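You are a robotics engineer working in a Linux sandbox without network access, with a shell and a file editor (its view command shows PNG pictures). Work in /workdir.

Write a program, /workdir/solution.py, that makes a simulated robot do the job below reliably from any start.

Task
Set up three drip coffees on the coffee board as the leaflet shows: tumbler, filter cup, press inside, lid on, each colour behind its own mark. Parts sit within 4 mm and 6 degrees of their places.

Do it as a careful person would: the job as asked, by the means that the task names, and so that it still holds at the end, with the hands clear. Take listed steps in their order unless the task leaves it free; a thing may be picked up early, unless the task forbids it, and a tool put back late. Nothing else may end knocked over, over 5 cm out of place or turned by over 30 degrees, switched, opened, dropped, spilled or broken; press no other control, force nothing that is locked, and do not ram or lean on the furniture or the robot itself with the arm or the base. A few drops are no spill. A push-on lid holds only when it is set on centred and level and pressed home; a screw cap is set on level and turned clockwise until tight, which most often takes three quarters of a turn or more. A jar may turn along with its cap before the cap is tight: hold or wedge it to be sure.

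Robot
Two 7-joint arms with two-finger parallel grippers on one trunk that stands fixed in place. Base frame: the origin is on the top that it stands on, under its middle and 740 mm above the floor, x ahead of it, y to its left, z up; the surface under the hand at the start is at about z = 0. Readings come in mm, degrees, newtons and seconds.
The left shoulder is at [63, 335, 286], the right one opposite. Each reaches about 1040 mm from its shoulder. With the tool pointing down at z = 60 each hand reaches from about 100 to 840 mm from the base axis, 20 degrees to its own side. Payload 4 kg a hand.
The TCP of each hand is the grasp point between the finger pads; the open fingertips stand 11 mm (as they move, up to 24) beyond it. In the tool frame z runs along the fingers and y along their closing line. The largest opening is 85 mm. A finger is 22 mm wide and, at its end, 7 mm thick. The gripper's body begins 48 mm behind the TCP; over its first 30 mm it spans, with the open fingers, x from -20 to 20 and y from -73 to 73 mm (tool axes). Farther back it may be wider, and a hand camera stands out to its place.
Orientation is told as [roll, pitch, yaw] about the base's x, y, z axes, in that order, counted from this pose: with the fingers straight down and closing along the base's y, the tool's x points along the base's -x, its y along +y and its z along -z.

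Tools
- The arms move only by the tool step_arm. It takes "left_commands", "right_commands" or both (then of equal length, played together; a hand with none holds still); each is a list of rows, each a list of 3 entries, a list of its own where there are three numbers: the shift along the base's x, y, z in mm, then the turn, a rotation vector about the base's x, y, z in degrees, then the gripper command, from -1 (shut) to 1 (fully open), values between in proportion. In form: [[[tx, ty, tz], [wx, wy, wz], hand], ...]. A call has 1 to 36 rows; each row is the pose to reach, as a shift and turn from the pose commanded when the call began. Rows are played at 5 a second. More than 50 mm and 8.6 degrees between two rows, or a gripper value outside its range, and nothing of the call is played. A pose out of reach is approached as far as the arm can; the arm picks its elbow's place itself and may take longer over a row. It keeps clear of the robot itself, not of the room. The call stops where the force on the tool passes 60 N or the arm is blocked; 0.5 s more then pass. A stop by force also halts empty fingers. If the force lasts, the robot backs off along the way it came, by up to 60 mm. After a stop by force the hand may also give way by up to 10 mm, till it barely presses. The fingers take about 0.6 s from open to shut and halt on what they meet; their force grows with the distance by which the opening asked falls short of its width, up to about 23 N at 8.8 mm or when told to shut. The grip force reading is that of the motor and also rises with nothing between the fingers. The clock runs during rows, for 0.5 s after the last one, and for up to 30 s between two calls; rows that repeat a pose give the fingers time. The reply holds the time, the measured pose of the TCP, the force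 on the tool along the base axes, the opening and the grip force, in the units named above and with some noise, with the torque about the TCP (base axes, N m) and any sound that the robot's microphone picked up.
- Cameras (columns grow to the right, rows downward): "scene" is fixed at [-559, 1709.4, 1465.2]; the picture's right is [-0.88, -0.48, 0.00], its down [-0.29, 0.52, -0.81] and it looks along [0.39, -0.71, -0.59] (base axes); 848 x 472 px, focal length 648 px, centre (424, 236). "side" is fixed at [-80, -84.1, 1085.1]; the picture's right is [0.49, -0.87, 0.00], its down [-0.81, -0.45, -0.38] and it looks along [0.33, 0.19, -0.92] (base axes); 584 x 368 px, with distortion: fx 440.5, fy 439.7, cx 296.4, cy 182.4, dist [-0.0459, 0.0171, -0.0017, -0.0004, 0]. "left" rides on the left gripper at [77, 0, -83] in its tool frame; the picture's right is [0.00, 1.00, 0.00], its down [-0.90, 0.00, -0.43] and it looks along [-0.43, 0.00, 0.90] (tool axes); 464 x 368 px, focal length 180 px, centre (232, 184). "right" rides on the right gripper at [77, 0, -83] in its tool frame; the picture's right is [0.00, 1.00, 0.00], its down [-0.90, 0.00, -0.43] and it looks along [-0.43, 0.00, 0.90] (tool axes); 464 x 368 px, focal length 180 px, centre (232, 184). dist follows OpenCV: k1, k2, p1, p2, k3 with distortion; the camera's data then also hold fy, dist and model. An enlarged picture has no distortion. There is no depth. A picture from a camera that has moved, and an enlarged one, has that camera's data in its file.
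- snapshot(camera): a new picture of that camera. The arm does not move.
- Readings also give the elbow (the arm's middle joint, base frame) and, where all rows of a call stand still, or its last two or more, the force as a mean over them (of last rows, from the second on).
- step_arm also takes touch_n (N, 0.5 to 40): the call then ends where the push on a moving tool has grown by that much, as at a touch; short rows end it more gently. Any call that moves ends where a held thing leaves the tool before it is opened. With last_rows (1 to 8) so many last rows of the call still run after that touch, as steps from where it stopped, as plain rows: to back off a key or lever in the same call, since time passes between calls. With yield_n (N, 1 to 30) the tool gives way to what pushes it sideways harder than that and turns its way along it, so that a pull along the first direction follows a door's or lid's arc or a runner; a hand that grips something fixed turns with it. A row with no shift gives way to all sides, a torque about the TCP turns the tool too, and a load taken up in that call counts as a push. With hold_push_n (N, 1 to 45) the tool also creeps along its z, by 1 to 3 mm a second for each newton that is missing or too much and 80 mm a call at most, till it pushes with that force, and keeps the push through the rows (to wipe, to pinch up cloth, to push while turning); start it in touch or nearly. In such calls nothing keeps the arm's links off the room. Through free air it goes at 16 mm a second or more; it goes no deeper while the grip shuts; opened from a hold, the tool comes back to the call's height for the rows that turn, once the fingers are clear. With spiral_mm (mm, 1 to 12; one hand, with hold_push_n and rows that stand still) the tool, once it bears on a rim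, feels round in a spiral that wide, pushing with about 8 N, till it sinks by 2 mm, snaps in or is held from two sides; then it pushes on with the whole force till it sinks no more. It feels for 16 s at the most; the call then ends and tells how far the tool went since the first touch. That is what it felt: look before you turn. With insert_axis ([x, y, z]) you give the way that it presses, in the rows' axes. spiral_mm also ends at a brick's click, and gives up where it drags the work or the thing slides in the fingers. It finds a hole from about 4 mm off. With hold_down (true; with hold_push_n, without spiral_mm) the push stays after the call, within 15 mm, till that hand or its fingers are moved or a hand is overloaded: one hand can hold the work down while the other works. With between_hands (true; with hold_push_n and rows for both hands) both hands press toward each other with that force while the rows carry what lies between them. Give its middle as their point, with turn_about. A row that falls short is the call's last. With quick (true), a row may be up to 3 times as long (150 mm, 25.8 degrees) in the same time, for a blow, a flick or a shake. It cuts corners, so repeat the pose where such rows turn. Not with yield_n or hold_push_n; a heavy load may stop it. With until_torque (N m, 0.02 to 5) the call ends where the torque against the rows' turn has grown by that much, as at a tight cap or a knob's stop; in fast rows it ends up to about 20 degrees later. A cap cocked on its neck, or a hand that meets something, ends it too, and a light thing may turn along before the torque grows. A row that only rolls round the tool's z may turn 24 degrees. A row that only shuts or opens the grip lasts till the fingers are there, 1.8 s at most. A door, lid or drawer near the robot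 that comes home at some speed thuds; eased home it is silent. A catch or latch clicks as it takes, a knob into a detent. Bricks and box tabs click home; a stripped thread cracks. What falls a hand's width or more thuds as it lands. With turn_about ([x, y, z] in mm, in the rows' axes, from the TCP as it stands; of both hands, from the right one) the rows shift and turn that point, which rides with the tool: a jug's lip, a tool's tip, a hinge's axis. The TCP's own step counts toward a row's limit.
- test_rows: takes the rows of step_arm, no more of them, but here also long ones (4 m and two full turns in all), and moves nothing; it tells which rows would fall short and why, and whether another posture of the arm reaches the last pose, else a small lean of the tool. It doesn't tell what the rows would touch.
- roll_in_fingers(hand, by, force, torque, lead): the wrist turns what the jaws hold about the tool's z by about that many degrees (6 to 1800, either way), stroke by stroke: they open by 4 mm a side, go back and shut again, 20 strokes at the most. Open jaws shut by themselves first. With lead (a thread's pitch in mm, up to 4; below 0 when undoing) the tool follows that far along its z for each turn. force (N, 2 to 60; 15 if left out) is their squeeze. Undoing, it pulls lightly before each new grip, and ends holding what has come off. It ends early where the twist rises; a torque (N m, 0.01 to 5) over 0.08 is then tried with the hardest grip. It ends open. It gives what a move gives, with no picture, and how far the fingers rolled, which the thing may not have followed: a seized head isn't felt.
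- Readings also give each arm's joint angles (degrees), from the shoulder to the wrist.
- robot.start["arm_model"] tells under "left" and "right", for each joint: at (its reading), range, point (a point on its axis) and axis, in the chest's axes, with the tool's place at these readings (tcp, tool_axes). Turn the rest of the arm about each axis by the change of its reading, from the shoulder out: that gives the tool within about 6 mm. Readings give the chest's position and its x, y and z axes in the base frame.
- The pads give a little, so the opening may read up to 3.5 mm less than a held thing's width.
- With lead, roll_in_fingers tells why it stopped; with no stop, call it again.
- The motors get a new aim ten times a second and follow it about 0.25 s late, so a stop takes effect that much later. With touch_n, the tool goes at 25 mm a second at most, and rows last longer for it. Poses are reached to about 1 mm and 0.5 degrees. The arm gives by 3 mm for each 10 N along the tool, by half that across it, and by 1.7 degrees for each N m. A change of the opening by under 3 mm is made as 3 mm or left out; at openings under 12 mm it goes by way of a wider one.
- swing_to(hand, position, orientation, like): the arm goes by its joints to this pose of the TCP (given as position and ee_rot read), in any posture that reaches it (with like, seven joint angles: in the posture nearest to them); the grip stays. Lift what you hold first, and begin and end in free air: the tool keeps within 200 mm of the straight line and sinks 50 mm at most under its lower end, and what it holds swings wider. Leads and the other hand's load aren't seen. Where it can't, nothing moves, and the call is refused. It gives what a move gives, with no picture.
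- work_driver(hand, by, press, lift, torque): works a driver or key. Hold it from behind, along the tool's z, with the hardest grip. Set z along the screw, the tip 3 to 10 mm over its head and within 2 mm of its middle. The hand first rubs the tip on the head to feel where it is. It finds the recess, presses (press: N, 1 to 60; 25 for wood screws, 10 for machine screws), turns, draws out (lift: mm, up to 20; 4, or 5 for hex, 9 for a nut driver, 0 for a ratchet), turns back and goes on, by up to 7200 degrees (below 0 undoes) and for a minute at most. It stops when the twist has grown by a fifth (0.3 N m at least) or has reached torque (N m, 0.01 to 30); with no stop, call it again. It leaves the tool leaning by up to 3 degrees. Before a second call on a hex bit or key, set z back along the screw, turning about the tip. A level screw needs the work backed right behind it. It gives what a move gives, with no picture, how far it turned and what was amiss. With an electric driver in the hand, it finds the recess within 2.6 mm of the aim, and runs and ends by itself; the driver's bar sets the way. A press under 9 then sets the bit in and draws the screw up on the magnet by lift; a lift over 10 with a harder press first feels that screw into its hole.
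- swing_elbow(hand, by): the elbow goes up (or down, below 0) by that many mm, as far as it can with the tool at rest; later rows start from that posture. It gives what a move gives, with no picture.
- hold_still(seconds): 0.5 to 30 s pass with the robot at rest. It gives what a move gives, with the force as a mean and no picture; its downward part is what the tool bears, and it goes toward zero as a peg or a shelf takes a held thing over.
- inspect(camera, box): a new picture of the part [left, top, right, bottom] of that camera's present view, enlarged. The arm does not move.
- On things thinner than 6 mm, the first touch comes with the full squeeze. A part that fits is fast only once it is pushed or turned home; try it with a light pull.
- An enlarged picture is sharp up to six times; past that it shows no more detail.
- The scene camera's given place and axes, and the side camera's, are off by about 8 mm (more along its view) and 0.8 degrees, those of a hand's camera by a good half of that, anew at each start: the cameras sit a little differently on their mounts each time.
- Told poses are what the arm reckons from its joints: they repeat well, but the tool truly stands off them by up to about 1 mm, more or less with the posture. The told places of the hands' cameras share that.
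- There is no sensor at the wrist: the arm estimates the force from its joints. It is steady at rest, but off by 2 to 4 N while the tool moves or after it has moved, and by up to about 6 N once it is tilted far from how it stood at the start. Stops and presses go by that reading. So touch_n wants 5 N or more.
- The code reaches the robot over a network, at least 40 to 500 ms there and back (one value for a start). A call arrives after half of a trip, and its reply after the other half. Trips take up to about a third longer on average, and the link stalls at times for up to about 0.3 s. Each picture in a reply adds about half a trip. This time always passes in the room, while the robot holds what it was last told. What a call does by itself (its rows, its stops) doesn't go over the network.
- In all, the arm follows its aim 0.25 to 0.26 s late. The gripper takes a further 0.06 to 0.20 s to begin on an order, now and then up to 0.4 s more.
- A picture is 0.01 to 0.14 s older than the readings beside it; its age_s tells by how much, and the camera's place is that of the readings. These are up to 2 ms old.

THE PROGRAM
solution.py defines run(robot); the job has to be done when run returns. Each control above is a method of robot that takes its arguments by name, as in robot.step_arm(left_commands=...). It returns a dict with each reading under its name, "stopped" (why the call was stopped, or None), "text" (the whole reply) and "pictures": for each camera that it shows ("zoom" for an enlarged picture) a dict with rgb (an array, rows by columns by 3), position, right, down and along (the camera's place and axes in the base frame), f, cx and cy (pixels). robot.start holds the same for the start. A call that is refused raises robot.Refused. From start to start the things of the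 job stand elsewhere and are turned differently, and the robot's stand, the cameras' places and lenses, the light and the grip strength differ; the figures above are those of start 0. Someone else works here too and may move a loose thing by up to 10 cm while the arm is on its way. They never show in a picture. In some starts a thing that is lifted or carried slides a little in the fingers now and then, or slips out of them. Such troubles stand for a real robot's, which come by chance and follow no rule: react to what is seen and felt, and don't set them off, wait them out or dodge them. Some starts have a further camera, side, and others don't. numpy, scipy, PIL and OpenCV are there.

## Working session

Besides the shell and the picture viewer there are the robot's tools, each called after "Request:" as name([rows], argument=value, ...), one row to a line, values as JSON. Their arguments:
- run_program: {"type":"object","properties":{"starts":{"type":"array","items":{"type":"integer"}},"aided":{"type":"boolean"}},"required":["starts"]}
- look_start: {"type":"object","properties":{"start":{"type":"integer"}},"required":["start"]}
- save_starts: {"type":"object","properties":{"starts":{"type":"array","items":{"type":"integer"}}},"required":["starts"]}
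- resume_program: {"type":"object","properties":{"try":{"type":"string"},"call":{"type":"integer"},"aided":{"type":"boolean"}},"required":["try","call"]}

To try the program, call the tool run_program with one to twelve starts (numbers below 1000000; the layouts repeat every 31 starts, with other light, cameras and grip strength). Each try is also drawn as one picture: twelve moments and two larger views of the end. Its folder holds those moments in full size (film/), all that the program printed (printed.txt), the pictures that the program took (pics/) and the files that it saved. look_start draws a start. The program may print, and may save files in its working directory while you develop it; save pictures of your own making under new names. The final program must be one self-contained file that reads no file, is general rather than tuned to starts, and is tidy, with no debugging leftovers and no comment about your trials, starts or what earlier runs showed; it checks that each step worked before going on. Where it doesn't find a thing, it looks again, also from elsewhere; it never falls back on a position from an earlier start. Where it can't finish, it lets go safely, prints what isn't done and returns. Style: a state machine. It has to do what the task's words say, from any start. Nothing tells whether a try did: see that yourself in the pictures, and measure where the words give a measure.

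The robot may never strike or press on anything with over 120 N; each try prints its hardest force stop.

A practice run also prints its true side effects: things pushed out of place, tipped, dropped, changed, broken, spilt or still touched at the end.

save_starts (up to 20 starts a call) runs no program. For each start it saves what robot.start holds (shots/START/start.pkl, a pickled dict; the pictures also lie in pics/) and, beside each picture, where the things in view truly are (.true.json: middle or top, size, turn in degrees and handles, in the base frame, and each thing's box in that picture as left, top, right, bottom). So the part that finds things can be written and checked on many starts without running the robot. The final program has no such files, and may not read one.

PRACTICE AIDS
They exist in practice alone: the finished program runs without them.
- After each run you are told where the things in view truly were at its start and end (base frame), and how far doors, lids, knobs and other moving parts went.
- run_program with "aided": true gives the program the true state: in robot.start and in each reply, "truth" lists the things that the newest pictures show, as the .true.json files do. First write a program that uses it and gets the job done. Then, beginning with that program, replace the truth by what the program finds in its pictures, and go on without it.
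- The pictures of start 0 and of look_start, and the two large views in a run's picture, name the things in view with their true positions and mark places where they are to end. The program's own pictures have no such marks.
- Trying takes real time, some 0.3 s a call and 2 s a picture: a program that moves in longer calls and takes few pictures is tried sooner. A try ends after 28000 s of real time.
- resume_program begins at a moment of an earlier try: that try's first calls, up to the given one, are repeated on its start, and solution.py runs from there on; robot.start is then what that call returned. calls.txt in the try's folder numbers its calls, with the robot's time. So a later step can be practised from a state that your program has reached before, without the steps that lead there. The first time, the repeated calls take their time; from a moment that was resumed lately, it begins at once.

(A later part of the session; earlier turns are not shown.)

```bash
cd /workdir && cat src/g_job.py
```

```text
# -------------------------------------------------------------------- the job

FAST, CARRY, SLOW = 220.0, 130.0, 45.0  # mm a second
MOST_SETBACKS = 14                      # in a row, with no further part in its place
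MOST_STEPS = 600


class Job:
    """The state machine: each state is a method that returns the next one."""

    def __init__(self, robot):
        self.robot = robot
        self.arms = [Arm(robot, "left"), Arm(robot, "right")]
        self.room = Room(self.arms)
        self.views = []                 # the newest wide pictures
        self.plan = None
        self.lost = None                # where a part that is missing was last
        self.doubt = False              # whether the board and the stacks want another look
        self.setbacks = 0
        self.fewest_wanted = 3 * len(ORDER)

    def run(self):
        state = self.survey
        for _ in range(MOST_STEPS):
            try:
                state = state()
            except (Trouble, self.robot.Refused) as trouble:
                print(f"{state.__name__}: {trouble}")
                self.setbacks += 1
                state = self.recover
            if state is None or self.setbacks > MOST_SETBACKS:
                break
        self.finish()

    # ---- eyes

    def view_of(self, arm, picture):
        view = View(picture, arm, self.arms)
        arm.aim = view.tool
        return view

    def snapshot(self, arm):
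        return self.view_of(arm, self.robot.snapshot(camera=arm.name)["pictures"][arm.name])

    def zoom(self, arm, *balls):
        """An enlarged picture that holds these balls (centre, radius)."""
        points = np.concatenate([circle(c, axis, r, 0.0, 12)[0] for c, r in balls for axis in np.eye(3)])
        d = ((points - arm.position) @ arm.axes - LENS) @ LENS_AXES - arm.mount[:3]
        pixels = (d[:, :2] / np.maximum(d[:, 2:], 20.0) * arm.focal + arm.picture / 2).clip(0, arm.picture)
        half = arm.picture / 2 * np.clip(np.max(np.ptp(pixels, axis=0) / arm.picture), 1 / 6, 1.0)
        centre = np.clip((pixels.min(0) + pixels.max(0)) / 2, half, arm.picture - half)
        box = np.r_[centre - half, centre + half].round(2).tolist()
        return self.view_of(arm, self.robot.inspect(camera=arm.name, box=box)["pictures"]["zoom"])

    def nearest_arms(self, point):
        return sorted(self.arms, key=lambda arm: norm(arm.shoulder - point) - norm(arm.position - arm.rest[:3]) / 3)

    def go_and_see(self, arm, point, height, turn=None):
        """Bring an arm's camera over a point."""
        if arm.asked < FULL_OPEN:
            arm.fingers(FULL_OPEN)
        return any(self.travel(arm, pose) for pose in self.room.viewpoints(arm, point, height, turn))

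    def watch(self, point, radius, afresh=False):
        """An enlarged picture of a place from over it; afresh, from another side."""
        height = max(230.0, point[2] + 110.0)
        for arm in self.nearest_arms(point):
            sight = unit(from_tool(arm.pose, LENS[None])[0] - point)
            there = in_view(arm.pose, point) and sight[2] > 0.85 and arm.pose[2] < height + 80
            turn = -np.copysign(70.0, arm.roll) if afresh else None
            if there and not afresh or self.go_and_see(arm, point, height, turn):
                return self.zoom(arm, (point, radius))
        raise Trouble("no hand can be brought over a place to look at it")

    def look_round(self, place):
        """Wide pictures of a place on the table, from two sides."""
        for arm in self.nearest_arms(place):
            side = np.copysign(1.0, arm.roll)
            views = [self.snapshot(arm) for roll in (75, -75)
                     if self.go_and_see(arm, at_height(place, 0.0), 290.0, side * roll)]
            if views:
                return views
        return []

    def opaque(self, but=()):
        return [part for part in self.room.parts if part.kind is not TUMBLER and part not in but]

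    def check_hold(self, arm, *balls):
        """Measure the part in the fingers, in a picture that holds these balls too."""
        load = arm.load
        view = self.zoom(arm, (load.middle, load.kind.radius + 18), *balls)
        hold, score = measure_hold(view, arm.hold)
        print("DEV hold", hold.part.name, hold.foot - arm.hold.foot, round(hold.lean - arm.hold.lean, 1), round(score, 2))
        if score > 0.35:
            arm.hold = hold
        elif self.plan.slot is not None:
            raise Trouble(f"the {hold.part.name} cannot be made out in the fingers")
        return view

    def forget(self, part, place):
        print(f"the {part.name} is not where it was")
        self.room.parts.remove(part)
        self.lost = place

    def verify(self, part, view=None):
        """See how a part sits in its stack, from a second side if in doubt.  False if it is gone."""
        part.foot = self.room.place(part.kind, part.slot)
        ball, best = (part.middle, part.kind.radius + 22), None
        for afresh in (False, True):
            view = view if view is not None and not afresh else self.watch(*ball, afresh)
            found, score = measure_seat(view, part, self.opaque([part]))
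            off = found.foot - part.foot
            print("DEV seat", part.name, off, round(found.tilt, 1), round(score, 2))
            if score > 0.5 and norm(off[:2]) < 3.0 and off[2] < 3.0 and found.tilt < 4.0:
                part.foot, part.seated = at_height(found.foot, part.kind.seat), True
                return True
            best = found if score > 0.5 else best
        if best is None:
            self.forget(part, part.foot)
            return False
        print(f"the {part.name} does not sit well")
        part.foot, part.seated = best.foot, False
        self.setbacks += 1
        return True

    # ---- moves

    @staticmethod
    def guarded(arm, stop):
        if arm.hold is not None and not arm.holds:
            raise Trouble(f"the {arm.hold.part.name} left the fingers")
        if stop:
            raise Trouble(f"the {arm.name} arm was stopped: {stop}")

    def travel(self, arm, goal, alone=True):
        """Go to a pose by a clear way, with the other arm at rest.  False if there is none."""
        other = self.room.other(arm)
        if alone and norm(other.position - other.rest[:3]) > 15 and not self.travel(other, other.rest, alone=False):
            raise Trouble(f"the {other.name} arm finds no way to its place of rest")
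        arm.raise_elbow()
        opening = arm.opening if arm.hold else max(arm.opening, arm.asked)
        for legs in itertools.islice(self.room.ways(arm, arm.pose, goal, opening, arm.hold), 6):
            if not legs or arm.reaches(legs):
                for leg in legs:
                    self.guarded(arm, arm.follow(leg, CARRY if arm.hold else FAST))
                return norm(arm.position - goal[:3]) < 5
        return False

    @staticmethod
    def put_down(arm):
        """Lower whatever is still in the fingers till it bears, and take the hand off it."""
        if arm.opening > 3.0:
            arm.rise(-arm.load.foot[2] - 3.0, 25.0, touch_n=7)
            arm.fingers(min(FULL_OPEN, max(arm.hold.part.kind.release, arm.opening + 14.0)))
        arm.hold = None
        arm.rise(70.0)

    # ---- states: getting to know the room

    def survey(self):
        """Look all round from high up, for the leaflet, the wall and the board."""
        room = self.room
        for arm in self.arms:
            high = arm.polar(arm.pose)
            high[2] = OVERHEAD + 10
            for radius in (high[1], min(high[1], 420.0 - 50.0 * min(self.setbacks, 3))):
                high[1] = radius
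                self.guarded(arm, arm.follow(arm.sweep(arm.polar(arm.pose), high), FAST))
        self.views = []
        for arm in self.arms:
            place = arm.polar(arm.pose)
            for turn in sorted((-45.0, -135.0, -225.0, -315.0), key=lambda t: abs(t - place[3])):
                self.guarded(arm, arm.follow(arm.sweep(arm.polar(arm.pose), np.r_[place[:3], turn, 0.0]), FAST))
                self.views.append(self.snapshot(arm))
            measure_wood(arm, self.views)
        leaflet, board = find_leaflet(self.views), find_board(self.views)
        if leaflet is None or board is None:
            raise Trouble("the leaflet or the board is not in sight")
        room.leaflet, room.board, room.wall = leaflet, board, find_wall(self.views, leaflet)
        for arm in self.arms:
            arm.rest = room.choose_rest(arm)
        return self.calibrate

    def calibrate(self):
        """Find on the board how the next camera sits on its hand, and read the marks."""
        room = self.room
        arm = next(arm for arm in self.arms if not arm.mount.any())
        centre, side = at_height(room.board, BOARD_TOP), np.copysign(1.0, arm.roll)
        views = [self.zoom(arm, (centre, 125.0)) for roll, height in ((115, 250), (40, 150), (-40, 240), (-115, 160))
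                 if self.go_and_see(arm, centre, height + 10.0 * (self.setbacks % 3), side * roll)]
        if len(views) < 3:
            raise Trouble(f"the {arm.name} hand cannot be brought over the board")
        mount, board, scores = calibrate(views, room.board)
        marks = read_marks(views, board)
        print("DEV calibrate", arm.name, np.round(mount, 2).tolist(), board, np.round(scores, 2).tolist(), marks)
        if min(scores) < 0.5 or sorted(marks) != sorted(COLOURS):
            board = find_board(self.look_round(centre), room.board)
            room.board = room.board if board is None else board
            raise Trouble(f"the {arm.name} camera cannot make out the board and its marks")
        arm.mount, room.board, room.marks = mount, board, marks
        for view in self.views:
            view.mount = view.arm.mount
        return self.find_parts if room.other(arm).mount.any() else self.calibrate

    def find_parts(self):
        """Look closely at everything that stands on the table and is not known yet."""
        room = self.room
        blobs, table = find_blobs(self.views, room)
        room.table = table if room.table is None else room.table
        for blob in sorted(blobs, key=lambda b: -bearing(b) if self.lost is None else norm(b - self.lost)):
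            if len(room.parts) == 3 * len(ORDER):
                break
            if any(norm(part.foot[:2] - blob[:2]) < part.kind.radius + 12 for part in room.parts):
                continue
            for afresh in (False, True):
                view = self.watch(at_height(blob, 30.0), 85.0, afresh)
                part = identify(view, at_height(blob, 0.0), 36.0, hiders=self.opaque())
                if part is not None:
                    break
            print("DEV blob", blob, part and (part.name, part.foot))
            room.add(part)
        self.lost = None
        return self.choose

    def search(self):
        """Take new wide pictures, first of where a part was last, then of the whole table."""
        room = self.room
        self.setbacks += 1 if self.lost is not None else 3
        places = [self.lost] if self.lost is not None else [
            arm.shoulder + heading(bearing(at_height(room.board, 0) - arm.shoulder) + np.sign(arm.shoulder[1]) * turn)
            * (270.0 + 40.0 * (self.setbacks % 4)) for arm in self.arms for turn in (10, 65)]
        self.views = [view for place in places for view in self.look_round(place)]
        if not self.views:
            self.lost = None
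            raise Trouble("no hand can be brought over the table to search it")
        return self.find_parts

    def inspect(self):
        """Look over the board and the top of each stack."""
        room = self.room
        for attempt in range(3):
            centre = at_height(room.board, BOARD_TOP)
            board, score = measure_board(self.watch(centre, 150.0, attempt > 0), room.board, room.parts)
            print("DEV inspect", board - room.board, round(score, 2))
            if score > 0.5:
                break
            board = find_board(self.look_round(centre), room.board)
            room.move_board(room.board if board is None else board)
        else:
            raise Trouble("the board cannot be made out")
        room.move_board(board)
        for slot in range(3):
            any(self.verify(part) for part in reversed(room.stack(slot)))
        self.doubt = False
        return self.choose

    # ---- states: one part

    def choose(self):
        """Plan the next step of the leaflet, with the parts nearest the board first."""
        room, self.plan = self.room, None
        wanted = room.wanted()
        if self.doubt:
            return self.inspect
        if not wanted:
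            return None
        jobs = [(part, slot) for kind, slot in wanted if kind is wanted[0][0] for part in room.fitting(kind, slot)]
        if self.lost is not None or not jobs:
            return self.search
        jobs.sort(key=lambda job: (norm(job[0].foot[:2] - room.board[:2]), -norm(job[0].foot - room.slot(job[1]))))
        for planner, (part, slot) in itertools.product((room.plan, room.plan_by_stages), jobs):
            self.plan = planner(part, room.place(part.kind, slot), slot)
            if self.plan is not None:
                return self.approach
        raise Trouble(f"no clear way to bring a {wanted[0][0].name} to the board")

    def approach(self):
        """Hover over the part and measure it."""
        arm, hold = self.plan.arm, self.plan.hold
        part, planned = hold.part, hold.part.foot
        part.tried.append((arm, hold.lean, self.plan.yaw))
        arm.asked = part.opening
        if not self.travel(arm, self.room.taking(hold, self.plan.yaw)[0]):
            raise Trouble(f"no way to the {part.name}")
        view = self.zoom(arm, (part.middle, part.kind.radius + 30))
        found, score = locate(view, part.kind, part.foot, 16.0, self.opaque([part]))
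        if score * (likeness(view, found) if part.slot is None else 1.0) < 0.45 or found.colour != part.colour:
            self.forget(part, part.foot)
            return self.choose
        part.foot = found.foot
        return self.take if norm(part.foot - planned) < 6 else self.choose

    def take(self):
        """Go down round the part, check that it is between the fingers, grip and lift it."""
        arm, hold = self.plan.arm, self.plan.hold
        part = hold.part
        hover, grasp = self.room.taking(hold, self.plan.yaw)
        self.guarded(arm, arm.follow(np.array([moved(hover, -10 * UP), grasp]), 100.0, touch_n=12))
        view = self.zoom(arm, (part.middle, part.kind.radius + 22))
        found, score = locate(view, part.kind, part.foot, 8.0, self.opaque([part]))
        print("DEV take", part.name, arm.name, part.foot, found.foot - part.foot, round(score, 2), view.tool[0] - grasp[:3])
        if score < 0.4 or norm(found.foot - part.foot) > 3.5:
            raise Trouble(f"the {part.name} is not between the fingers")
        tcp, axes = view.tool
        arm.fingers(0.0)
        if abs(arm.opening - part.kind.width) > 4.5:
            raise Trouble(f"the fingers closed to {arm.opening} mm, not on the {part.name}")
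        arm.hold, arm.slipped = Hold(part, (part.foot - tcp) @ axes * [1, 0, 1], hold.axis), False
        lift, part.slot = 30.0 if part.slot is None else 20.0 + part.kind.entry, None
        self.guarded(arm, arm.rise(lift, SLOW))
        return self.carry

    def carry(self):
        """Bring the part to where its place is in sight."""
        plan, arm = self.plan, self.plan.arm
        costs = self.room.setting_costs(arm, arm.hold, plan.foot, plan.slot, resting=True)
        turning = np.abs(arm.posture(arm.hold.pose(plan.foot, YAWS))["roll"] - arm.roll) / 400
        for i in np.argsort(costs + turning)[:5]:
            plan.yaw = YAWS[i]
            if np.isfinite(costs[i]) and self.travel(arm, self.room.setting(arm.hold, plan.foot, plan.yaw)[0]):
                return self.align
        raise Trouble(f"no way to carry the {arm.hold.part.name} on")

    def align(self):
        """Measure the place and the part in the fingers, and bring one over the other."""
        room, plan, arm = self.room, self.plan, self.plan.arm
        part = arm.hold.part
        view = self.check_hold(arm, (plan.foot + UP * part.kind.entry, 95.0 if part.kind is TUMBLER else 42.0))
        if plan.slot is not None:
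            if part.kind is TUMBLER:
                board, score = measure_board(view, room.board, [arm.load] + [p for p in room.parts if p is not part])
                print("DEV board", board - room.board, round(score, 2))
                if score > 0.5:
                    room.move_board(board)
            else:
                under = room.stack(plan.slot)[0 if part.kind is CUP else 1]
                found, score = locate(view, under.kind, under.foot, 8.0, [arm.load])
                print("DEV under", under.name, found.foot - under.foot, found.foot - room.slot(plan.slot, under.kind.seat), round(score, 2))
                if score > 0.5:
                    under.foot = found.foot
            if score <= 0.5:
                self.doubt = True
                raise Trouble(f"the place for the {part.name} is not where it was")
            plan.foot = room.place(part.kind, plan.slot)
        _, over, _ = room.setting(arm.hold, plan.foot, plan.yaw)
        self.guarded(arm, arm.follow(np.array([moved(over, 22.0 * UP), moved(over, 8.0 * UP), over]), 70.0))
        return self.set_down

    def set_down(self):
        """Lower the part till it is felt to bear at the height of its seat."""
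        room, plan, arm = self.room, self.plan, self.plan.arm
        part = arm.hold.part
        for _ in range(5):
            view = self.check_hold(arm)
            _, over, down = room.setting(arm.hold, plan.foot, plan.yaw)
            off = view.tool[0] - over[:3]
            if norm(off) < 2.5:
                if not arm.follow(np.array([moved(over, -4.0 * UP), moved(down, 9.0 * UP)]), 25.0, touch_n=7):
                    arm.line(moved(down, -4.0 * UP), 7.0, touch_n=6)
                high = arm.position[2] - down[2]
                print("DEV down", part.name, off, arm.position - down[:3], arm.force)
                self.guarded(arm, None)
                if high < 3.0:
                    return self.let_go
                print(f"the {part.name} bears {high:.1f} mm too high")
            self.guarded(arm, arm.line(over, SLOW))
        self.doubt = True
        raise Trouble(f"the {part.name} does not go into its place")

    def let_go(self):
        """Open the fingers and lift the hand off."""
        plan, arm = self.plan, self.plan.arm
        part, arm.hold = arm.hold.part, None
        part.foot, part.slot = plan.foot, plan.slot
        arm.fingers(part.kind.release)
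        self.guarded(arm, arm.rise(70.0))
        return self.choose if part.slot is None else self.check

    def check(self):
        """See that the part sits in its place."""
        arm, part = self.plan.arm, self.plan.hold.part
        self.verify(part, self.zoom(arm, (part.middle, part.kind.radius + 22)))
        wanted = len(self.room.wanted())
        if wanted < self.fewest_wanted:
            self.fewest_wanted, self.setbacks = wanted, 0
        self.doubt |= wanted == 0
        return self.choose

    # ---- states: troubles, and the end

    def recover(self):
        """Get the hands free and up after a trouble."""
        room, plan = self.room, self.plan
        if room.board is None:
            return self.survey
        if not all(arm.mount.any() for arm in self.arms):
            return self.calibrate
        if plan is None:
            return self.choose
        arm, part = plan.arm, plan.hold.part
        if arm.hold is None:
            if room.clearance(arm, arm.pose[None], arm.opening)[0] < 20.0:
                arm.fingers(max(arm.opening, part.opening))
                arm.rise(60.0)
            return self.choose
        foot = arm.load.foot
        near = plan.slot is not None and norm(foot[:2] - plan.foot[:2]) < 25.0
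        if not arm.holds:
            self.put_down(arm)
            if near:
                part.foot, part.slot = plan.foot, plan.slot
                return self.check
            self.forget(part, foot)
            return self.choose
        if near:
            self.guarded(arm, arm.rise(plan.foot[2] + part.kind.entry + 32.0 - foot[2], SLOW))
        for spot in room.free_spots(part)[self.setbacks:][:30]:
            if np.isfinite(room.setting_costs(arm, arm.hold, spot, None, resting=True)).any():
                plan.foot, plan.slot = spot, None
                return self.carry
        return None

    def finish(self):
        """Put down what is held, take the hands away, and tell what is not done."""
        for arm in self.arms:
            try:
                if arm.hold is not None:
                    self.put_down(arm)
                if arm.rest is not None:
                    self.travel(arm, arm.rest, alone=False)
            except (Trouble, self.robot.Refused) as trouble:
                print(f"finish: {trouble}")
        for kind, slot in self.room.wanted():
            print(f"not done: the {kind.name} behind the {self.room.marks[slot]} mark")
        if not self.room.wanted():
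            print("the stacks could not be looked over at the end" if self.doubt else "three drip coffees are set up")


def run(robot):
    Job(robot).run()
```

```bash
cd /workdir && cat src/d_view.py src/e_find.py
```

```text
# --------------------------------------------------------------- the pictures


class View:
    """A picture from a hand's camera, with the robot as it stood then."""

    def __init__(self, picture, arm, arms):
        self.rgb = cv2.GaussianBlur(picture["rgb"].astype(np.float32), (0, 0), 0.8)
        self.arm, self.mount, self.opening = arm, arm.mount, arm.opening
        self.told = (np.array(picture["position"]),
                     np.column_stack([picture["right"], picture["down"], picture["along"]]))
        self.f, self.centre = picture["f"], np.array([picture["cx"], picture["cy"]])
        rods = [rod for a in arms for rod in a.rods()[:3 if a is arm else 5]] + list(MAST)
        self.robot = np.array([[*(a + (b - a) * t), r] for a, b, r in rods
                               for t in np.linspace(0, 1, 2 + int(norm(b - a) / r))])

    def camera(self, mount=None):
        """The camera's true place and axes."""
        mount = self.mount if mount is None else mount
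        position, axes = self.told
        return position + axes @ mount[:3], axes @ Rotation.from_rotvec(mount[3:], degrees=True).as_matrix()

    @property
    def tool(self):
        """The TCP and the tool's axes, as the camera's told place gives them."""
        axes = self.told[1] @ LENS_AXES.T
        return self.told[0] - axes @ LENS, axes

    @property
    def tones(self):
        """Redness, yellowness and brightness of each pixel, against those of the table's wood."""
        r, g, b = np.moveaxis(np.log(self.rgb + 4.0), -1, 0)
        return np.stack([r - g, g - b, (r + g + b) / 3], -1) - self.arm.wood.astype(np.float32)

    def project(self, points, mount=None):
        position, axes = self.camera(mount)
        d = (points - position) @ axes
        return d[..., :2] / np.maximum(d[..., 2:], 1.0) * self.f + self.centre

    def scale(self, point):
        """Pixels to the millimetre at a point."""
        position, axes = self.camera()
        return self.f / max((point - position) @ axes[:, 2], 1.0)

    def inside(self, pixels, margin=2.0):
        return ((pixels > margin) & (pixels < np.array(self.rgb.shape[1::-1]) - margin)).all(-1)

    def sample(self, pixels, image=None):
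        image = self.rgb if image is None else image
        flat = (pixels.reshape(-1, 2) - 0.5).clip(-5, 5000).astype(np.float32)
        rows = np.resize(flat, (1 + len(flat) // 1000, 1000, 2))
        values = cv2.remap(image, rows, None, cv2.INTER_LINEAR, borderMode=cv2.BORDER_REPLICATE)
        return values.reshape(-1, *image.shape[2:])[:len(flat)].reshape(pixels.shape[:-1] + image.shape[2:])

    def sees(self, points, parts=()):
        """Whether points lie in the picture and are not hidden by the robot or these parts."""
        position, _ = self.camera()
        seen = self.inside(self.project(points))
        rays = position - points[seen]
        length = norm(rays)[:, None]
        hidden = self.behind_hand(points[seen])
        along = np.clip(-(rays / length) @ (self.robot[:, :3] - position).T, 0, length)
        hidden |= (norm(self.robot[:, :3] - position) ** 2 - along ** 2 < self.robot[:, 3] ** 2).any(-1)
        for part in parts:
            close = rod_gap(part.middle, points[seen], position) < 60
            steps = points[seen][close, None] + (rays / length)[close, None] * np.arange(3.0, 220.0, 3.0)[:, None]
            hidden[close] |= within(steps, part).any(-1)
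        seen[seen] = ~hidden
        return seen

    def masked(self, image):
        """An image of this view, set to zero where the robot is and along its border."""
        position, axes = self.camera()
        height, width = image.shape
        pixels = grid(np.arange(2, height, 4), np.arange(2, width, 4))[:, ::-1]
        rays = unit(np.column_stack([(pixels - self.centre) / self.f, np.ones(len(pixels))]) @ axes.T)
        free = self.sees(position + rays * (position[2] / np.maximum(-rays[:, 2:], 0.3)))
        free = cv2.resize(free.reshape(len(range(2, height, 4)), -1).astype(np.float32), (width, height))
        return np.pad((image * (free > 0.9))[1:-1, 1:-1], 1).astype(np.float32)

    def behind_hand(self, points):
        tcp, axes = self.tool
        eye = (self.camera()[0] - tcp) @ axes
        rays = (points - tcp) @ axes - eye
        rays = np.where(np.abs(rays) < 1e-6, 1e-6, rays)
        pad, tip = self.opening / 2, fingertip(self.opening)
        boxes = [((-12.5, pad - 1.0, tip - 45), (12.5, pad + 15.5, tip + 2)),
                 ((-21.0, pad + 3.0, tip - 62), (21.0, pad + 36.0, tip - 36)),
                 ((-21.0, 0.4 * pad + 8.0, -60), (21.0, pad + 42.0, tip - 50)),
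                 ((-21.0, 0.0, -80), (21.0, 60.0, -48)), ((-38.0, 0.0, -140), (38.0, 40.0, -66))]
        hidden = np.zeros(len(points), bool)
        for (low, high), side in itertools.product(boxes, (1, -1)):
            t = (np.array([low, high])[:, None] * [1, side, 1] - eye) / rays
            enter, leave = t.min(0).max(-1), t.max(0).min(-1)
            hidden |= (enter < leave) & (enter < 1) & (leave > 0)
        return hidden


# ----------------------------------------------------------- finding the room


def is_wood(tones):
    return (np.abs(tones[..., 0]) < 0.085) & (np.abs(tones[..., 1] - 0.02) < 0.2)


def is_grey(tones):
    return (np.abs(tones[..., 0] + 0.24) < 0.11) & (tones[..., 1] < -0.22)


def colour_of(tones):
    """The colour that most of these tones show."""
    redness, yellowness = np.median(tones.reshape(-1, 3), 0)[:2]
    return "red" if redness > 0.28 and yellowness < 0.1 else "gold" if yellowness > -0.08 else "silver"


def measure_wood(arm, views):
    arm.wood = np.zeros(3)
    tones = np.concatenate([view.tones[:240:3, ::3].reshape(-1, 3) for view in views if view.arm is arm])
    wood = np.array([0.24, 0.44, 0.0])
    for spread in (0.15, 0.1, 0.06):
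        like = (np.abs(tones - wood)[:, :2] < [spread, 1.6 * spread]).all(-1)
        wood = np.median(tones[like], 0) if like.any() else wood
    arm.wood = wood


def best_frame(maps, frames, steps, probes, weights):
    """The level frame whose weighted probes gather most from the maps of the views."""
    for shrink in (2.0, 5.0, 12.0, None):
        scores = np.concatenate([
            sum(view.sample(view.project(points), image) @ weights for view, image in maps)
            for points in (to_base(some, probes) for some in np.array_split(frames, 1 + len(frames) // 4000))])
        best = frames[scores.argmax()]
        if shrink is None:
            return best, scores.max()
        frames = best + grid(*[np.arange(-3, 4)] * 3) * steps / shrink


def find_leaflet(views):
    """The leaflet's frame, from the pale slanted face."""
    def face(across, up):
        return np.column_stack([across, LEAFLET_RUN * up - LEAFLET_HALF[1], LEAFLET_TOP * up])

    inner = face(*grid(np.linspace(-195, 195, 9), np.linspace(0.05, 0.95, 5)).T)
    outer = np.vstack([face(*grid([-228, 228], np.linspace(0.05, 0.95, 7)).T),
                       face(*grid(np.linspace(-195, 195, 9), [1.07]).T),
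                       at_height(grid(np.linspace(-195, 195, 13), [-LEAFLET_HALF[1] - 16]), 0.0)])
    maps = [(v, v.masked(np.where(is_grey(t), t[..., 2] > 0.0, -1.0))) for v in views for t in [v.tones]]
    frames = grid(np.arange(150, 1000, 30), np.arange(-900, 901, 30), np.arange(-60, 61, 10))
    frames[:, 2] += bearing(frames) - 90.0
    frames = frames[np.abs(norm(frames[:, :2]) - 700) < 330]
    frame, score = best_frame(maps, frames, np.array([30, 30, 10]), np.vstack([inner, outer]),
                              np.r_[np.full(len(inner), 1 / len(inner)), np.full(len(outer), -1 / len(outer))])
    return frame if score > 1.5 else None


def find_wall(views, leaflet):
    """Bearing and distance of the table's edge behind the leaflet."""
    maps = [(v, v.masked(is_wood(t) - 1.0 * (t[..., 0] < -0.36))) for v in views for t in [v.tones]]
    back, angle = grid(np.arange(70, 420, 8), leaflet[2] + 90.0 + np.arange(-30, 31, 1.5)).T
    frames = np.column_stack([leaflet[:2] + back[:, None] * heading(angle)[:, :2], angle])
    probes = at_height(grid([-14, 14], np.arange(-900, 901, 20)), 0.0)
    frame, _ = best_frame(maps, frames, np.array([8, 8, 1.5]), probes, -np.sign(probes[:, 0]))
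    return frame[2], float(frame[:2] @ heading(frame[2])[:2])


def find_board(views, near=None):
    """The board's rough frame, from its dark top and the side that bears the marks."""
    inner = grid(np.linspace(-158, 158, 9), [-20, 20, 44])
    inner = np.vstack([inner, grid([-158, -52, 52, 158], [-44])])
    outer = np.vstack([grid(np.linspace(-158, 158, 9), [-74, 74]), grid([-189, 189], np.linspace(-44, 44, 5))])
    tones = [view.tones for view in views]
    maps = [(v, v.masked(np.where(is_grey(t) & (t[..., 2] < 0.2), 1.0, -1.0))) for v, t in zip(views, tones)]
    frames = (grid(np.arange(0, 750, 20), np.arange(-650, 651, 20), np.arange(0, 180, 10)) if near is None
              else near + grid(np.arange(-120, 121, 12), np.arange(-120, 121, 12), np.arange(-42, 43, 6)))
    frame, score = best_frame(maps, frames, np.array([20, 20, 10]), at_height(np.vstack([inner, outer]), BOARD_TOP),
                              np.r_[np.full(len(inner), 1 / len(inner)), np.full(len(outer), -1 / len(outer))])
    marked = [(v, v.masked(1.0 * ((t[..., 0] > 0.25) | is_grey(t) & (t[..., 2] > 0.25)))) for v, t in zip(views, tones)]
    strip = at_height(grid(np.arange(-135, 136, 5), np.arange(-53, -24, 4)), BOARD_TOP)
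    sides = [frame, frame + [0, 0, 180]]
    counts = [sum(v.sample(v.project(to_base(side, strip)), image).sum() for v, image in marked) for side in sides]
    return sides[int(np.argmax(counts))] if score > 0.9 and max(counts) > 2 * min(counts) + 10 else None


def find_blobs(views, room):
    """Places on the table where something stands, and a polygon round the bare wood."""
    xs, ys = np.arange(-60, 1050, 5.0), np.arange(-1000, 1000, 5.0)
    points = at_height(grid(xs, ys), 12.0)
    foreign, weight = np.zeros((2, len(points)))
    for view in views:
        eye = view.camera()[0]
        sight = view.sample(view.project(points), view.masked(np.where(is_wood(view.tones), -1.0, 1.0)))
        trust = np.abs(sight) * ((eye[2] - 12.0) / norm(points - eye)) ** 4
        if room.leaflet is not None:
            trust *= np.all([room.leaflet_gap(points + (eye - points) * z / eye[2]) > 8 for z in range(0, 260, 25)], 0)
        for part in room.parts:
            if part.slot is not None:
                trust *= rod_gap(part.middle, points, eye) > part.kind.radius + 14
        foreign += trust * (sight > 0)
        weight += trust
    known = (weight > 0.04).reshape(len(xs), -1)
    share = (foreign / np.maximum(weight, 1e-6)).reshape(known.shape)
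    wood = known & (share < 0.4)
    patches, _ = ndimage.label(ndimage.binary_opening(wood, iterations=2))
    largest = patches == 1 + np.bincount(patches.ravel())[1:].argmax() if patches.any() else known
    table = cv2.convexHull(points[largest.ravel(), :2].astype(np.float32))
    fixed = np.minimum(room.gap(points + 5.0 * UP, room.parts),
                       np.min([norm(points - a.shoulder * [1, 1, 0]) - 55 for a in room.arms], 0))
    depth = ndimage.gaussian_filter(5.0 * ndimage.distance_transform_edt(
        known & (share > 0.6) & (fixed.reshape(known.shape) > 4)), 1.0)
    peaks = ((depth == ndimage.maximum_filter(depth, 7)) & (depth > 8) & (depth < 55)).ravel()
    blobs = []
    for i in sorted(np.flatnonzero(peaks), key=lambda i: -depth.flat[i]):
        if cv2.pointPolygonTest(table, points[i, :2], True) > 12 and all(norm(points[i] - b) > 42 for b in blobs):
            blobs.append(points[i])
    return blobs, table
```

```bash
cd /workdir && cat src/f_fit.py src/f_g_fallen.py dev.py build.sh ed.py
```

```text
# ------------------------------------------------------ measuring by outlines


def contrast(view, points, normals, looks):
    """How clearly the picture shows an edge of the given look at each point."""
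    pixel = 1.0 / view.scale(points.reshape(-1, 3).mean(0))
    thin = np.isin(looks, ("line", "groove", "holes"))
    gap = np.where(thin, max(1.6, 1.6 * pixel), max(0.5, pixel))[:, None] * normals
    inner, middle, outer = (view.sample(view.project(points + k * gap)) for k in (-1, 0, 1))
    return np.select([looks == "line", thin, looks == "rise", looks == "fall"],
                     [3.0 * (middle - np.maximum(inner, outer))[..., 2],
                      2.0 * (np.minimum(inner, outer) - middle).max(-1),
                      1.5 * (outer - inner).max(-1), 2.0 * (inner - outer)[..., 2]],
                     norm(outer - inner)) / (middle.max(-1) + 60.0)


def edges(view, points, normals, looks, reach):
    """The pixels of the clearest edge within reach of each point, and which are clear."""
    offsets = np.linspace(-reach, reach, 2 * int(reach / 0.2) + 1)
    profile = ndimage.gaussian_filter1d(
        contrast(view, points + offsets[:, None, None] * normals, normals, looks), 1.0, axis=0)
    peaks = (profile[1:-1] >= profile[:-2]) & (profile[1:-1] > profile[2:])
    nearness = 1 - 0.5 * (offsets[1:-1, None] / reach) ** 2
    best, each = np.where(peaks, profile[1:-1] * nearness, -1).argmax(0) + 1, np.arange(len(points))
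    before, top, after = (profile[best + k, each] for k in (-1, 0, 1))
    shift = offsets[best] + (offsets[1] - offsets[0]) * 0.5 * np.clip(
        (before - after) / np.minimum(before - 2 * top + after, -1e-9), -1, 1)
    return view.project(points + shift[:, None] * normals), peaks.any(0) & (top > np.where(looks == "holes", 0.2, 0.06))


def fit(views, model, start, expected, spread, reaches, hiders=lambda x: ()):
    """Fit a model to the edges in the views.

    The model gives points, outward normals, tangents, looks and the camera's mount for its
    parameters, which should lie within spread of those expected.  Returns the parameters and,
    for each view and point, whether it lies on an edge (not a number where it is hidden).
    """
    x = np.array(start, float)
    for reach in reaches:
        points, normals, tangents, looks, mount = model(x)
        found = []
        for view in views:
            view.mount = view.mount if mount is None else mount
            seen = view.sees(points, hiders(x)) & view.inside(view.project(points), 6.0)
            pixels, clear = edges(view, points, normals, looks, reach)
            along = unit(view.project(points + 0.1 * tangents) - view.project(points))
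            found.append((view, seen, seen & clear, pixels, along[:, ::-1] * [1, -1] / view.scale(points.mean(0))))

        def misses(x):
            points, *_, mount = model(x)
            return [dot(view.project(points, mount) - pixels, across) for view, _, _, pixels, across in found]

        def residuals(x):
            miss = np.concatenate([m[good] for m, (_, _, good, _, _) in zip(misses(x), found)]) / (0.12 * reach)
            return np.concatenate([np.sign(miss) * np.sqrt(np.log1p(miss ** 2)), (x - expected) / spread])

        x = least_squares(residuals, x, x_scale=spread, max_nfev=25).x
    return x, np.array([np.where(seen & (good | (looks != "holes")), good & (np.abs(miss) < 0.6), np.nan)
                        for miss, (_, seen, good, _, _) in zip(misses(x), found)])


def support(hits):
    """The share of the visible outline that lies on edges; small if little of it is visible."""
    return float(np.nansum(hits) / max(np.isfinite(hits).sum(), 25))


def board_outline():
    """Points on the edges of the board's top, its marks and its recesses, with their normals."""
    points, normals = [], []
    for middle, half, counts in [(np.zeros(2), BOARD_HALF, (24, 10))] + [(m, MARK_HALF, (12, 5)) for m in MARKS]:
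        for axis, side in itertools.product((0, 1), (-1, 1)):
            normal = side * np.eye(2)[1 - axis]
            for share in np.linspace(-0.85, 0.85, counts[axis]):
                points.append(middle + half * (normal + share * np.eye(2)[axis]))
                normals.append(normal)
    for middle, angle in itertools.product(RECESSES, np.arange(0.0, 360.0, 10.0)):
        normals.append(heading(angle)[:2])
        points.append(middle + RECESS_RADIUS * normals[-1])
    return at_height(points, BOARD_TOP), at_height(normals, 0.0)


BOARD_POINTS, BOARD_NORMALS = board_outline()


def board_model(frame, mount=None):
    normals = to_base([0.0, 0.0, frame[2]], BOARD_NORMALS)
    return to_base(frame, BOARD_POINTS), normals, np.cross(UP, normals), np.full(len(normals), "step"), mount


def snap_board(view, frame, reach, hiders=()):
    """The frame near this one at which most of the board's outline lies on edges."""
    seen = view.sees(to_base(frame, BOARD_POINTS), hiders)
    for step in (reach / 8, reach / 24):
        frames = frame + grid(np.arange(-8, 9), np.arange(-8, 9), np.arange(-4, 5)) * step * [1, 1, 0.4]
        normals = to_base(frames * [0, 0, 1], BOARD_NORMALS[seen])
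        clear = contrast(view, to_base(frames, BOARD_POINTS[seen]), normals, np.full(seen.sum(), "step"))
        frame = frames[np.minimum(clear, 0.3).sum(-1).argmax()]
    return frame


def measure_board(view, frame, hiders=()):
    """The board's frame in one view, and how well it is borne out."""
    frame, hits = fit([view], board_model, snap_board(view, frame, 12.0, hiders), frame, np.array([9.0, 9.0, 3.0]),
                      (2.5, 1.5), lambda x: hiders)
    return frame, support(hits) if np.isfinite(hits).sum() > 60 else 0.0


def calibrate(views, frame):
    """The camera's mount and the board's frame from several views of the board."""
    spread = np.array([8.0, 8.0, 8.0, 0.8, 0.8, 0.8, 20.0, 20.0, 5.0])
    x = np.r_[np.zeros(6), frame]
    frames = [snap_board(view, frame, 24.0) for view in views]
    targets = [view.project(to_base(f, BOARD_POINTS[::9])) for view, f in zip(views, frames)]

    def misses(y):
        points = to_base(y[6:], BOARD_POINTS[::9])
        return np.concatenate([((view.project(points, y[:6]) - target) / view.scale(points[0]))[view.inside(target)]
                               .ravel() for view, target in zip(views, targets)] + [(y - x) / spread])

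    rough = least_squares(misses, x, loss="soft_l1").x
    x, hits = fit(views, lambda y: board_model(y[6:], y[:6]), rough, x, spread, (7.0, 5.0, 3.0, 2.0, 1.5))
    return x[:6], x[6:], [support(h) for h in hits]


def part_model(kind, foot, axis):
    counts = [72 if radius > 10 else 24 for radius, _, _ in kind.rings]
    rings = [circle(foot, axis, radius, height, n) for (radius, height, _), n in zip(kind.rings, counts)]
    points, normals = (np.concatenate(column, -2) for column in zip(*rings))
    tangents = np.cross(np.asarray(axis)[..., None, :], normals)
    return points, normals, tangents, np.repeat([look for _, _, look in kind.rings], counts), None


def measure_part(view, kind, place, offsets, spread, hiders=()):
    """Find a part whose foot and axis are place(x), with x expected within spread of zero.

    The offsets are searched first.  Returns x and how well it is borne out.
    """
    def opaque(x):
        return [p for p in (*hiders, Part(kind, None, *place(x))) if p.kind is not TUMBLER]

    points, normals, _, looks, _ = part_model(kind, *place(offsets))
    seen = view.sees(part_model(kind, *place(0 * spread))[0], opaque(0 * spread))
    if seen.sum() < 15:
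        return 0 * spread, 0.0
    clear = contrast(view, points[:, seen], np.broadcast_to(normals, points.shape)[:, seen], looks[seen])
    merit = np.clip(clear / 0.35, 0.0, 1.0).mean(-1) - 0.03 * np.sqrt(1 + norm(offsets / spread) ** 2)
    x, hits = fit([view], lambda x: part_model(kind, *place(x)), offsets[merit.argmax()], 0 * spread, spread,
                  (1.6, 1.0, 0.8), opaque)
    return x, support(hits)


def locate(view, kind, guess, reach, hiders=()):
    """An upright part of this kind near a foot, and how well it is borne out."""
    steps = np.arange(-reach, reach + 0.1, 1.0 if reach < 25 else 1.5)
    x, score = measure_part(view, kind, lambda x: (guess + at_height(x, 0.0), UP), grid(steps, steps),
                            np.array([reach, reach]), hiders)
    part = Part(kind, None, guess + at_height(x, 0.0))
    part.colour = part_colour(view, part)
    return part, score


def patch(view, part, radii, height):
    """The tones on circles round a part's axis, where they can be seen."""
    points = np.concatenate([circle(part.foot, part.axis, r, height, 24)[0] for r in radii])
    seen = view.sees(points, [part] if part.kind is not TUMBLER else ())
    return view.sample(view.project(points[seen] if seen.any() else points), view.tones)


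def part_colour(view, part):
    if not part.kind.coloured:
        return None
    return colour_of(patch(view, part, (32, 34, 36), 9.0) if part.kind is CUP else patch(view, part, (19, 23, 27), 10.0))


def likeness(view, part):
    """How far the tones inside a part's outline are those of its kind, from 0 to 1."""
    if part.kind is TUMBLER:
        milk = patch(view, part, (5, 11, 17), 23.0)
        return np.mean((milk[:, 0] < -0.1) & (milk[:, 1] > -0.36) & (milk[:, 2] > -0.45))
    if part.kind is CUP:
        return np.mean(patch(view, part, (8, 15, 21), 66.1)[:, 2] < -0.25)
    if part.kind is PRESS:
        return np.mean(patch(view, part, (12, 17, 22), 4.1)[:, 0] < -0.1)
    knob, disc = patch(view, part, (1, 3, 5), 30.1), patch(view, part, (19, 23, 27), 10.0)
    return min(np.mean((knob[:, 2] < 0.0) & (knob[:, 0] < 0.1)), np.mean(~is_wood(disc)))


def identify(view, foot, reach, kinds=ORDER, hiders=()):
    """The upright part that stands near a place, or None."""
    found = [(score * likeness(view, part), part)
             for part, score in (locate(view, kind, foot, reach, hiders) for kind in kinds)]
    score, part = max(found, key=lambda f: f[0])
    return part if score > 0.45 else None


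def measure_hold(view, hold):
    """How a part sits in the fingers now, and how well that is borne out.

    It is taken to have slid along its axis, unless a free shift and turn fit clearly better.
    """
    tcp, axes = view.tool
    kind = hold.part.kind
    ways = np.array([np.cross(hold.axis, [0, 1, 0]), [0, 1, 0], -hold.axis])

    def in_tool(x):
        lean = np.radians(hold.lean + x[..., 3:])
        axis = np.sin(lean) * [1, 0, 0] - np.cos(lean) * UP
        return (hold.foot + kind.pinch * hold.axis) * [1, 0, 1] + x[..., :3] @ ways - kind.pinch * axis, axis

    def place(x):
        foot, axis = in_tool(x)
        return tcp + foot @ axes.T, axis @ axes.T

    slides = np.arange(-6.0, kind.height - kind.pinch)
    x, score = measure_part(view, kind, place, grid([0], [0], slides, [0]), np.array([0.2, 0.4, 5.0, 0.05]))
    if score < 0.7:
        offsets = grid(np.arange(-7, 7.1, 1.0), [0], slides[:20:2], np.arange(-15, 15.1, 3.0))
        free, better = measure_part(view, kind, place, offsets, np.array([2.0, 0.4, 2.0, 2.0]))
        if better > score + 0.22:
            x, score = free, better
    return Hold(hold.part, *in_tool(x)), score


def measure_seat(view, part, hiders=()):
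    """A part in its stack with its height and tilt left free, and how well it is borne out."""
    def place(x):
        return part.foot + x[..., :3], unit(UP + np.radians(at_height(x[..., 3:], 0.0)))

    offsets = grid(np.arange(-6, 6.1), np.arange(-6, 6.1), [0, 3, 6], [-6, 0, 6], [-6, 0, 6])
    x, score = measure_part(view, part.kind, place, offsets, np.array([3.0, 3.0, 1.5, 2.0, 2.0]), hiders)
    return Part(part.kind, part.colour, *place(x), part.slot), score


def read_marks(views, board):
    """The colour of each mark on the board."""
    colours = []
    for middle in MARKS:
        points = to_base(board, at_height(middle + grid(np.arange(-18, 19, 6), (-4, 0, 4)), BOARD_TOP))
        colours.append(colour_of(np.concatenate(
            [view.sample(view.project(points), view.tones)[view.sees(points)] for view in views] + [np.zeros((1, 3))])))
    return colours


# ---------------------------------------------------- parts that have fallen over

DIRECTIONS = 8


def edge_maps(view, centre, known):
    """For three tolerances and each direction, how near a pixel is to a clear edge that runs that way."""
    logs, scale = np.log(view.rgb + 25.0), view.scale(centre)
    gx, gy = (cv2.Sobel(logs, cv2.CV_32F, *order) / 8 for order in ((1, 0), (0, 1)))
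    free = view.masked(np.ones(logs.shape[:2]))
    for part in known:
        for radius, *heights in part.kind.outline:
            rims = np.concatenate([circle(part.foot, part.axis, radius + 1.5, z, 24)[0] for z in heights])
            cv2.fillConvexPoly(free, cv2.convexHull(view.project(rims).clip(-3000, 3000).astype(np.int32)), 0.0)
    maps = {4.0: [], 2.0: [], 1.0: []}
    for angle in np.arange(DIRECTIONS) * np.pi / DIRECTIONS:
        along, across = gx * np.cos(angle) + gy * np.sin(angle), gy * np.cos(angle) - gx * np.sin(angle)
        edge = np.clip(((np.abs(across) - 1.2 * np.abs(along)).max(-1) - 0.006) / 0.022, 0, 1) * free
        for tolerance, images in maps.items():
            size = 1 + 2 * int(0.7 * tolerance * scale)
            near = cv2.dilate(edge, cv2.getStructuringElement(cv2.MORPH_ELLIPSE, (size, size)))
            images.append(cv2.GaussianBlur(near, (0, 0), 0.45 * tolerance * scale))
    return {tolerance: np.array(images, np.float32) for tolerance, images in maps.items()}


def contour(kind, axis, sight):
    """The edges that a part shows along a line of sight: points from its middle, and their directions."""
    side = unit(np.cross(axis, sight + 1e-4))
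    turns = heading(np.arange(0.0, 360.0, 18.0))
    out = turns[:, :1] * side + turns[:, 1:2] * np.cross(side, axis)
    points, directions = [], []
    for radius, height, face in kind.edges:
        shown = (out @ sight > -0.05) | (face * axis @ sight >= 0)
        shown &= (radius > 10) | (np.arange(len(out)) % 2 == 0)
        points.append(radius * out[shown] + height * axis)
        directions.append(np.cross(axis, out[shown]))
    if abs(axis @ sight) < 0.85:
        points += [[sign * radius * side + height * axis] for radius, height in kind.flanks for sign in (1, -1)]
        directions.append(np.tile(axis, (2 * len(kind.flanks), 1)))
    return np.concatenate(points) - axis * kind.height / 2, np.concatenate(directions)


def contour_scores(maps, tolerance, kind, axis, middles):
    """How well a part with this axis fits the edges in all views, for each of these middles."""
    centre, total = middles.mean(0), 0.0
    for view, images in maps:
        points, directions = contour(kind, axis, unit(view.camera()[0] - centre))
        run = view.project(centre + points + directions) - view.project(centre + points)
        which = np.round(bearing(run) * DIRECTIONS / 180).astype(int) % DIRECTIONS
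        columns, rows = np.moveaxis(view.project(middles[:, None] + points).astype(int), -1, 0)
        _, height, width = images[tolerance].shape
        total += images[tolerance][which, rows.clip(0, height - 1), columns.clip(0, width - 1)].mean(-1)
    return total / len(maps)


def settle(maps, kind, axis, middle, tolerances):
    """The pose near this one that fits best, as (score, axis, middle)."""
    shifts = grid(*[(-1, 0, 1)] * 3) * [0.6, 0.6, 1.0]
    for tolerance in tolerances:
        axes = [axis, *circle(axis, axis, 0.026 * tolerance, 0.0, 6)[0]]
        scores = np.array([contour_scores(maps, tolerance, kind, unit(a), middle + tolerance * shifts) for a in axes])
        best, shift = np.unravel_index(scores.argmax(), scores.shape)
        axis, middle = unit(axes[best]), middle + tolerance * shifts[shift]
    return scores.max(), axis, middle


def find_fallen(views, kind, centre, reach, floors, known):
    """A part in any pose near a place, resting at about one of these heights, and how well it fits."""
    maps = [(view, edge_maps(view, centre, known)) for view in views]
    steps = np.arange(-reach, reach + 1, 4.0)
    places = at_height(centre, 0.0) + grid(steps, steps, floors)
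    tries = []
    for tilt in np.radians(np.arange(0.0, 181.0, 15.0)):
        for angle in np.linspace(0, 360, 1 + int(23.5 * np.sin(tilt)), endpoint=False):
            axis = np.sin(tilt) * heading(angle) + np.cos(tilt) * UP
            middles = places - UP * Part(kind, None, -axis * kind.height / 2, axis).lowest
            scores = contour_scores(maps, 4.0, kind, axis, middles)
            tries.append((scores.max(), axis, middles[scores.argmax()]))
    for keep, tolerances in ((24, (4.0, 4.0, 2.0, 2.0)), (6, (2.0, 2.0, 1.0, 1.0, 1.0, 1.0))):
        tries = [settle(maps, kind, axis, middle, tolerances)
                 for _, axis, middle in sorted(tries, key=lambda t: -t[0])[:keep]]
    score, axis, middle = max(tries, key=lambda t: t[0])
    return Part(kind, None, middle - axis * kind.height / 2, axis), score



# ---- development wrapper: logs every picture with the arms' state
import pickle as _pk, time as _tm
_LOG = []
_SEED = 0
_DROP = dict(tumbler=.012, cup=.014, press=.014, lid=.014)
_TAG = ['']
_ARMS = []
class _Robot:
    def __init__(s, r):
        s._r = r; s.start = r.start; s.Refused = r.Refused; s.truth = r.start.get('truth'); s.state = {k: v for k, v in r.start.items() if k not in ('pictures', 'text', 'truth')}
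        s.pictures = 0; s.calls = 0; s.rng = np.random.default_rng(int(abs(sum(r.start['left_position'])) * 10) + _SEED)
        _LOG.append(dict(tag='start', st=dict(s.state), truth=s.truth))
    def __getattr__(s, name):
        def call(**kw):
            drop = None
            if name == 'step_arm' and _DROP:
                import inspect as _i
                fs = [f.function for f in _i.stack(0)[1:7]]
                a = next((a for a in _ARMS if a.hold is not None and a.name + '_commands' in kw), None)
                if a is not None and a.hold.part.kind.name in _DROP and a.holds and any(f in fs for f in ('carry', 'align')) and getattr(a.hold.part, 'tilt') < 20:
                    rows = kw[a.name + '_commands']
                    hit = np.flatnonzero(s.rng.random(len(rows)) < _DROP[a.hold.part.kind.name])
                    if len(hit):
                        i = hit[0]; g = min(1.0, 2 * (a.hold.part.kind.width + 7) / 85 - 1)
                        kw[a.name + '_commands'] = rows[:i] + [[q[0], q[1], g] for q in rows[i:i + 4]]; drop = a, kw[a.name + '_commands'][-1], fs
            r = getattr(s._r, name)(**kw); s.calls += 1
            if drop:
                r = s._r.step_arm(**{drop[0].name + '_commands': [[[0, 0, 0], [0, 0, 0], -1]] * 5}); s.calls += 1
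                r['stopped'] = 'INJECTED: the held thing left the tool'
                print('DEV drop', drop[0].hold.part.name, 'align' if 'align' in drop[2] else 'carry', np.array(r[drop[0].name + '_position']), r[drop[0].name + '_opening'])
            s.state.update({k: v for k, v in r.items() if k.startswith(('left_', 'right_', 'time_s'))})
            if r.get('truth'): s.truth = r['truth']
            if name == 'test_rows' and 'fall short' in r['text']: print('DEV test', r['text'][:260])
            if r.get('stopped'): print('   . stop', s.calls, r['time_s'], r['stopped'][:110], r['left_position'], r['right_position'], [l for l in r['text'].split('\n') if 'sound' in l or 'heard' in l])
            for c, p in (r.get('pictures') or {}).items():
                s.pictures += 1
                q = {k: v for k, v in p.items() if k != 'rgb'}; q['png'] = cv2.imencode('.png', p['rgb'])[1]
                import inspect as _i
                tag = '<'.join(f.function for f in _i.stack(0)[1:6])
                _LOG.append(dict(tag=tag, note=_TAG[0], camera=kw.get('camera'), call=s.calls, pic=q, truth=r.get('truth'),
                                 st={k: v for k, v in s.state.items() if k != 'arm_model'}, mounts={a.name: a.mount.copy() for a in _ARMS},
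                                 holds={a.name: (a.hold.part.kind.name, a.hold.foot.copy(), a.hold.axis.copy()) for a in _ARMS if a.hold}))
            return r
        return call
_run = run
_print = print
_OUT = []
_R = []
def print(*a):
    line = ' '.join(str(x) for x in a)
    _OUT.append(f"[{_R[0].calls if _R else 0} {_R[0].state.get('time_s') if _R else 0}] " + line)
    if not line.startswith(('DEV', '   . stop')): _print(_OUT[-1][:200])
_init = Arm.__init__
def _arm_init(self, *a):
    _init(self, *a); _ARMS.append(self)
Arm.__init__ = _arm_init
def run(robot):
    np.set_printoptions(precision=1, suppress=True, linewidth=170)
    r = _Robot(robot); _R[:] = [r]; t0 = _tm.process_time()
    try:
        _run(r)
    finally:
        print('dev: calls', r.calls, 'pictures', r.pictures, 'robot time', r.state.get('time_s'), 'cpu', round(_tm.process_time() - t0))
        open('dev.txt', 'w').write('\n'.join(_OUT) + '\n')
        _pk.dump(_LOG, open('log.pkl', 'wb'))
#!/bin/bash
cd /workdir; cat src/[a-h]_*.py > solution.py
[ "$1" = final ] || cat dev.py >> solution.py
python -c "import solution" && wc -l solution.py
def sub(f,old,new):
    s=open(f).read(); assert s.count(old)==1,(f,old,s.count(old)); open(f,'w').write(s.replace(old,new))
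def between(f,a,b,new):
    s=open(f).read(); i=s.index(a); j=s.index(b,i) if b else len(s); open(f,'w').write(s[:i]+new+s[j:])
A,B,C,D,E,F,G=[f'/workdir/src/{n}.py' for n in('a_head','b_arm','c_room','d_view','e_find','f_fit','g_job')]
DEV='/workdir/dev.py'
```

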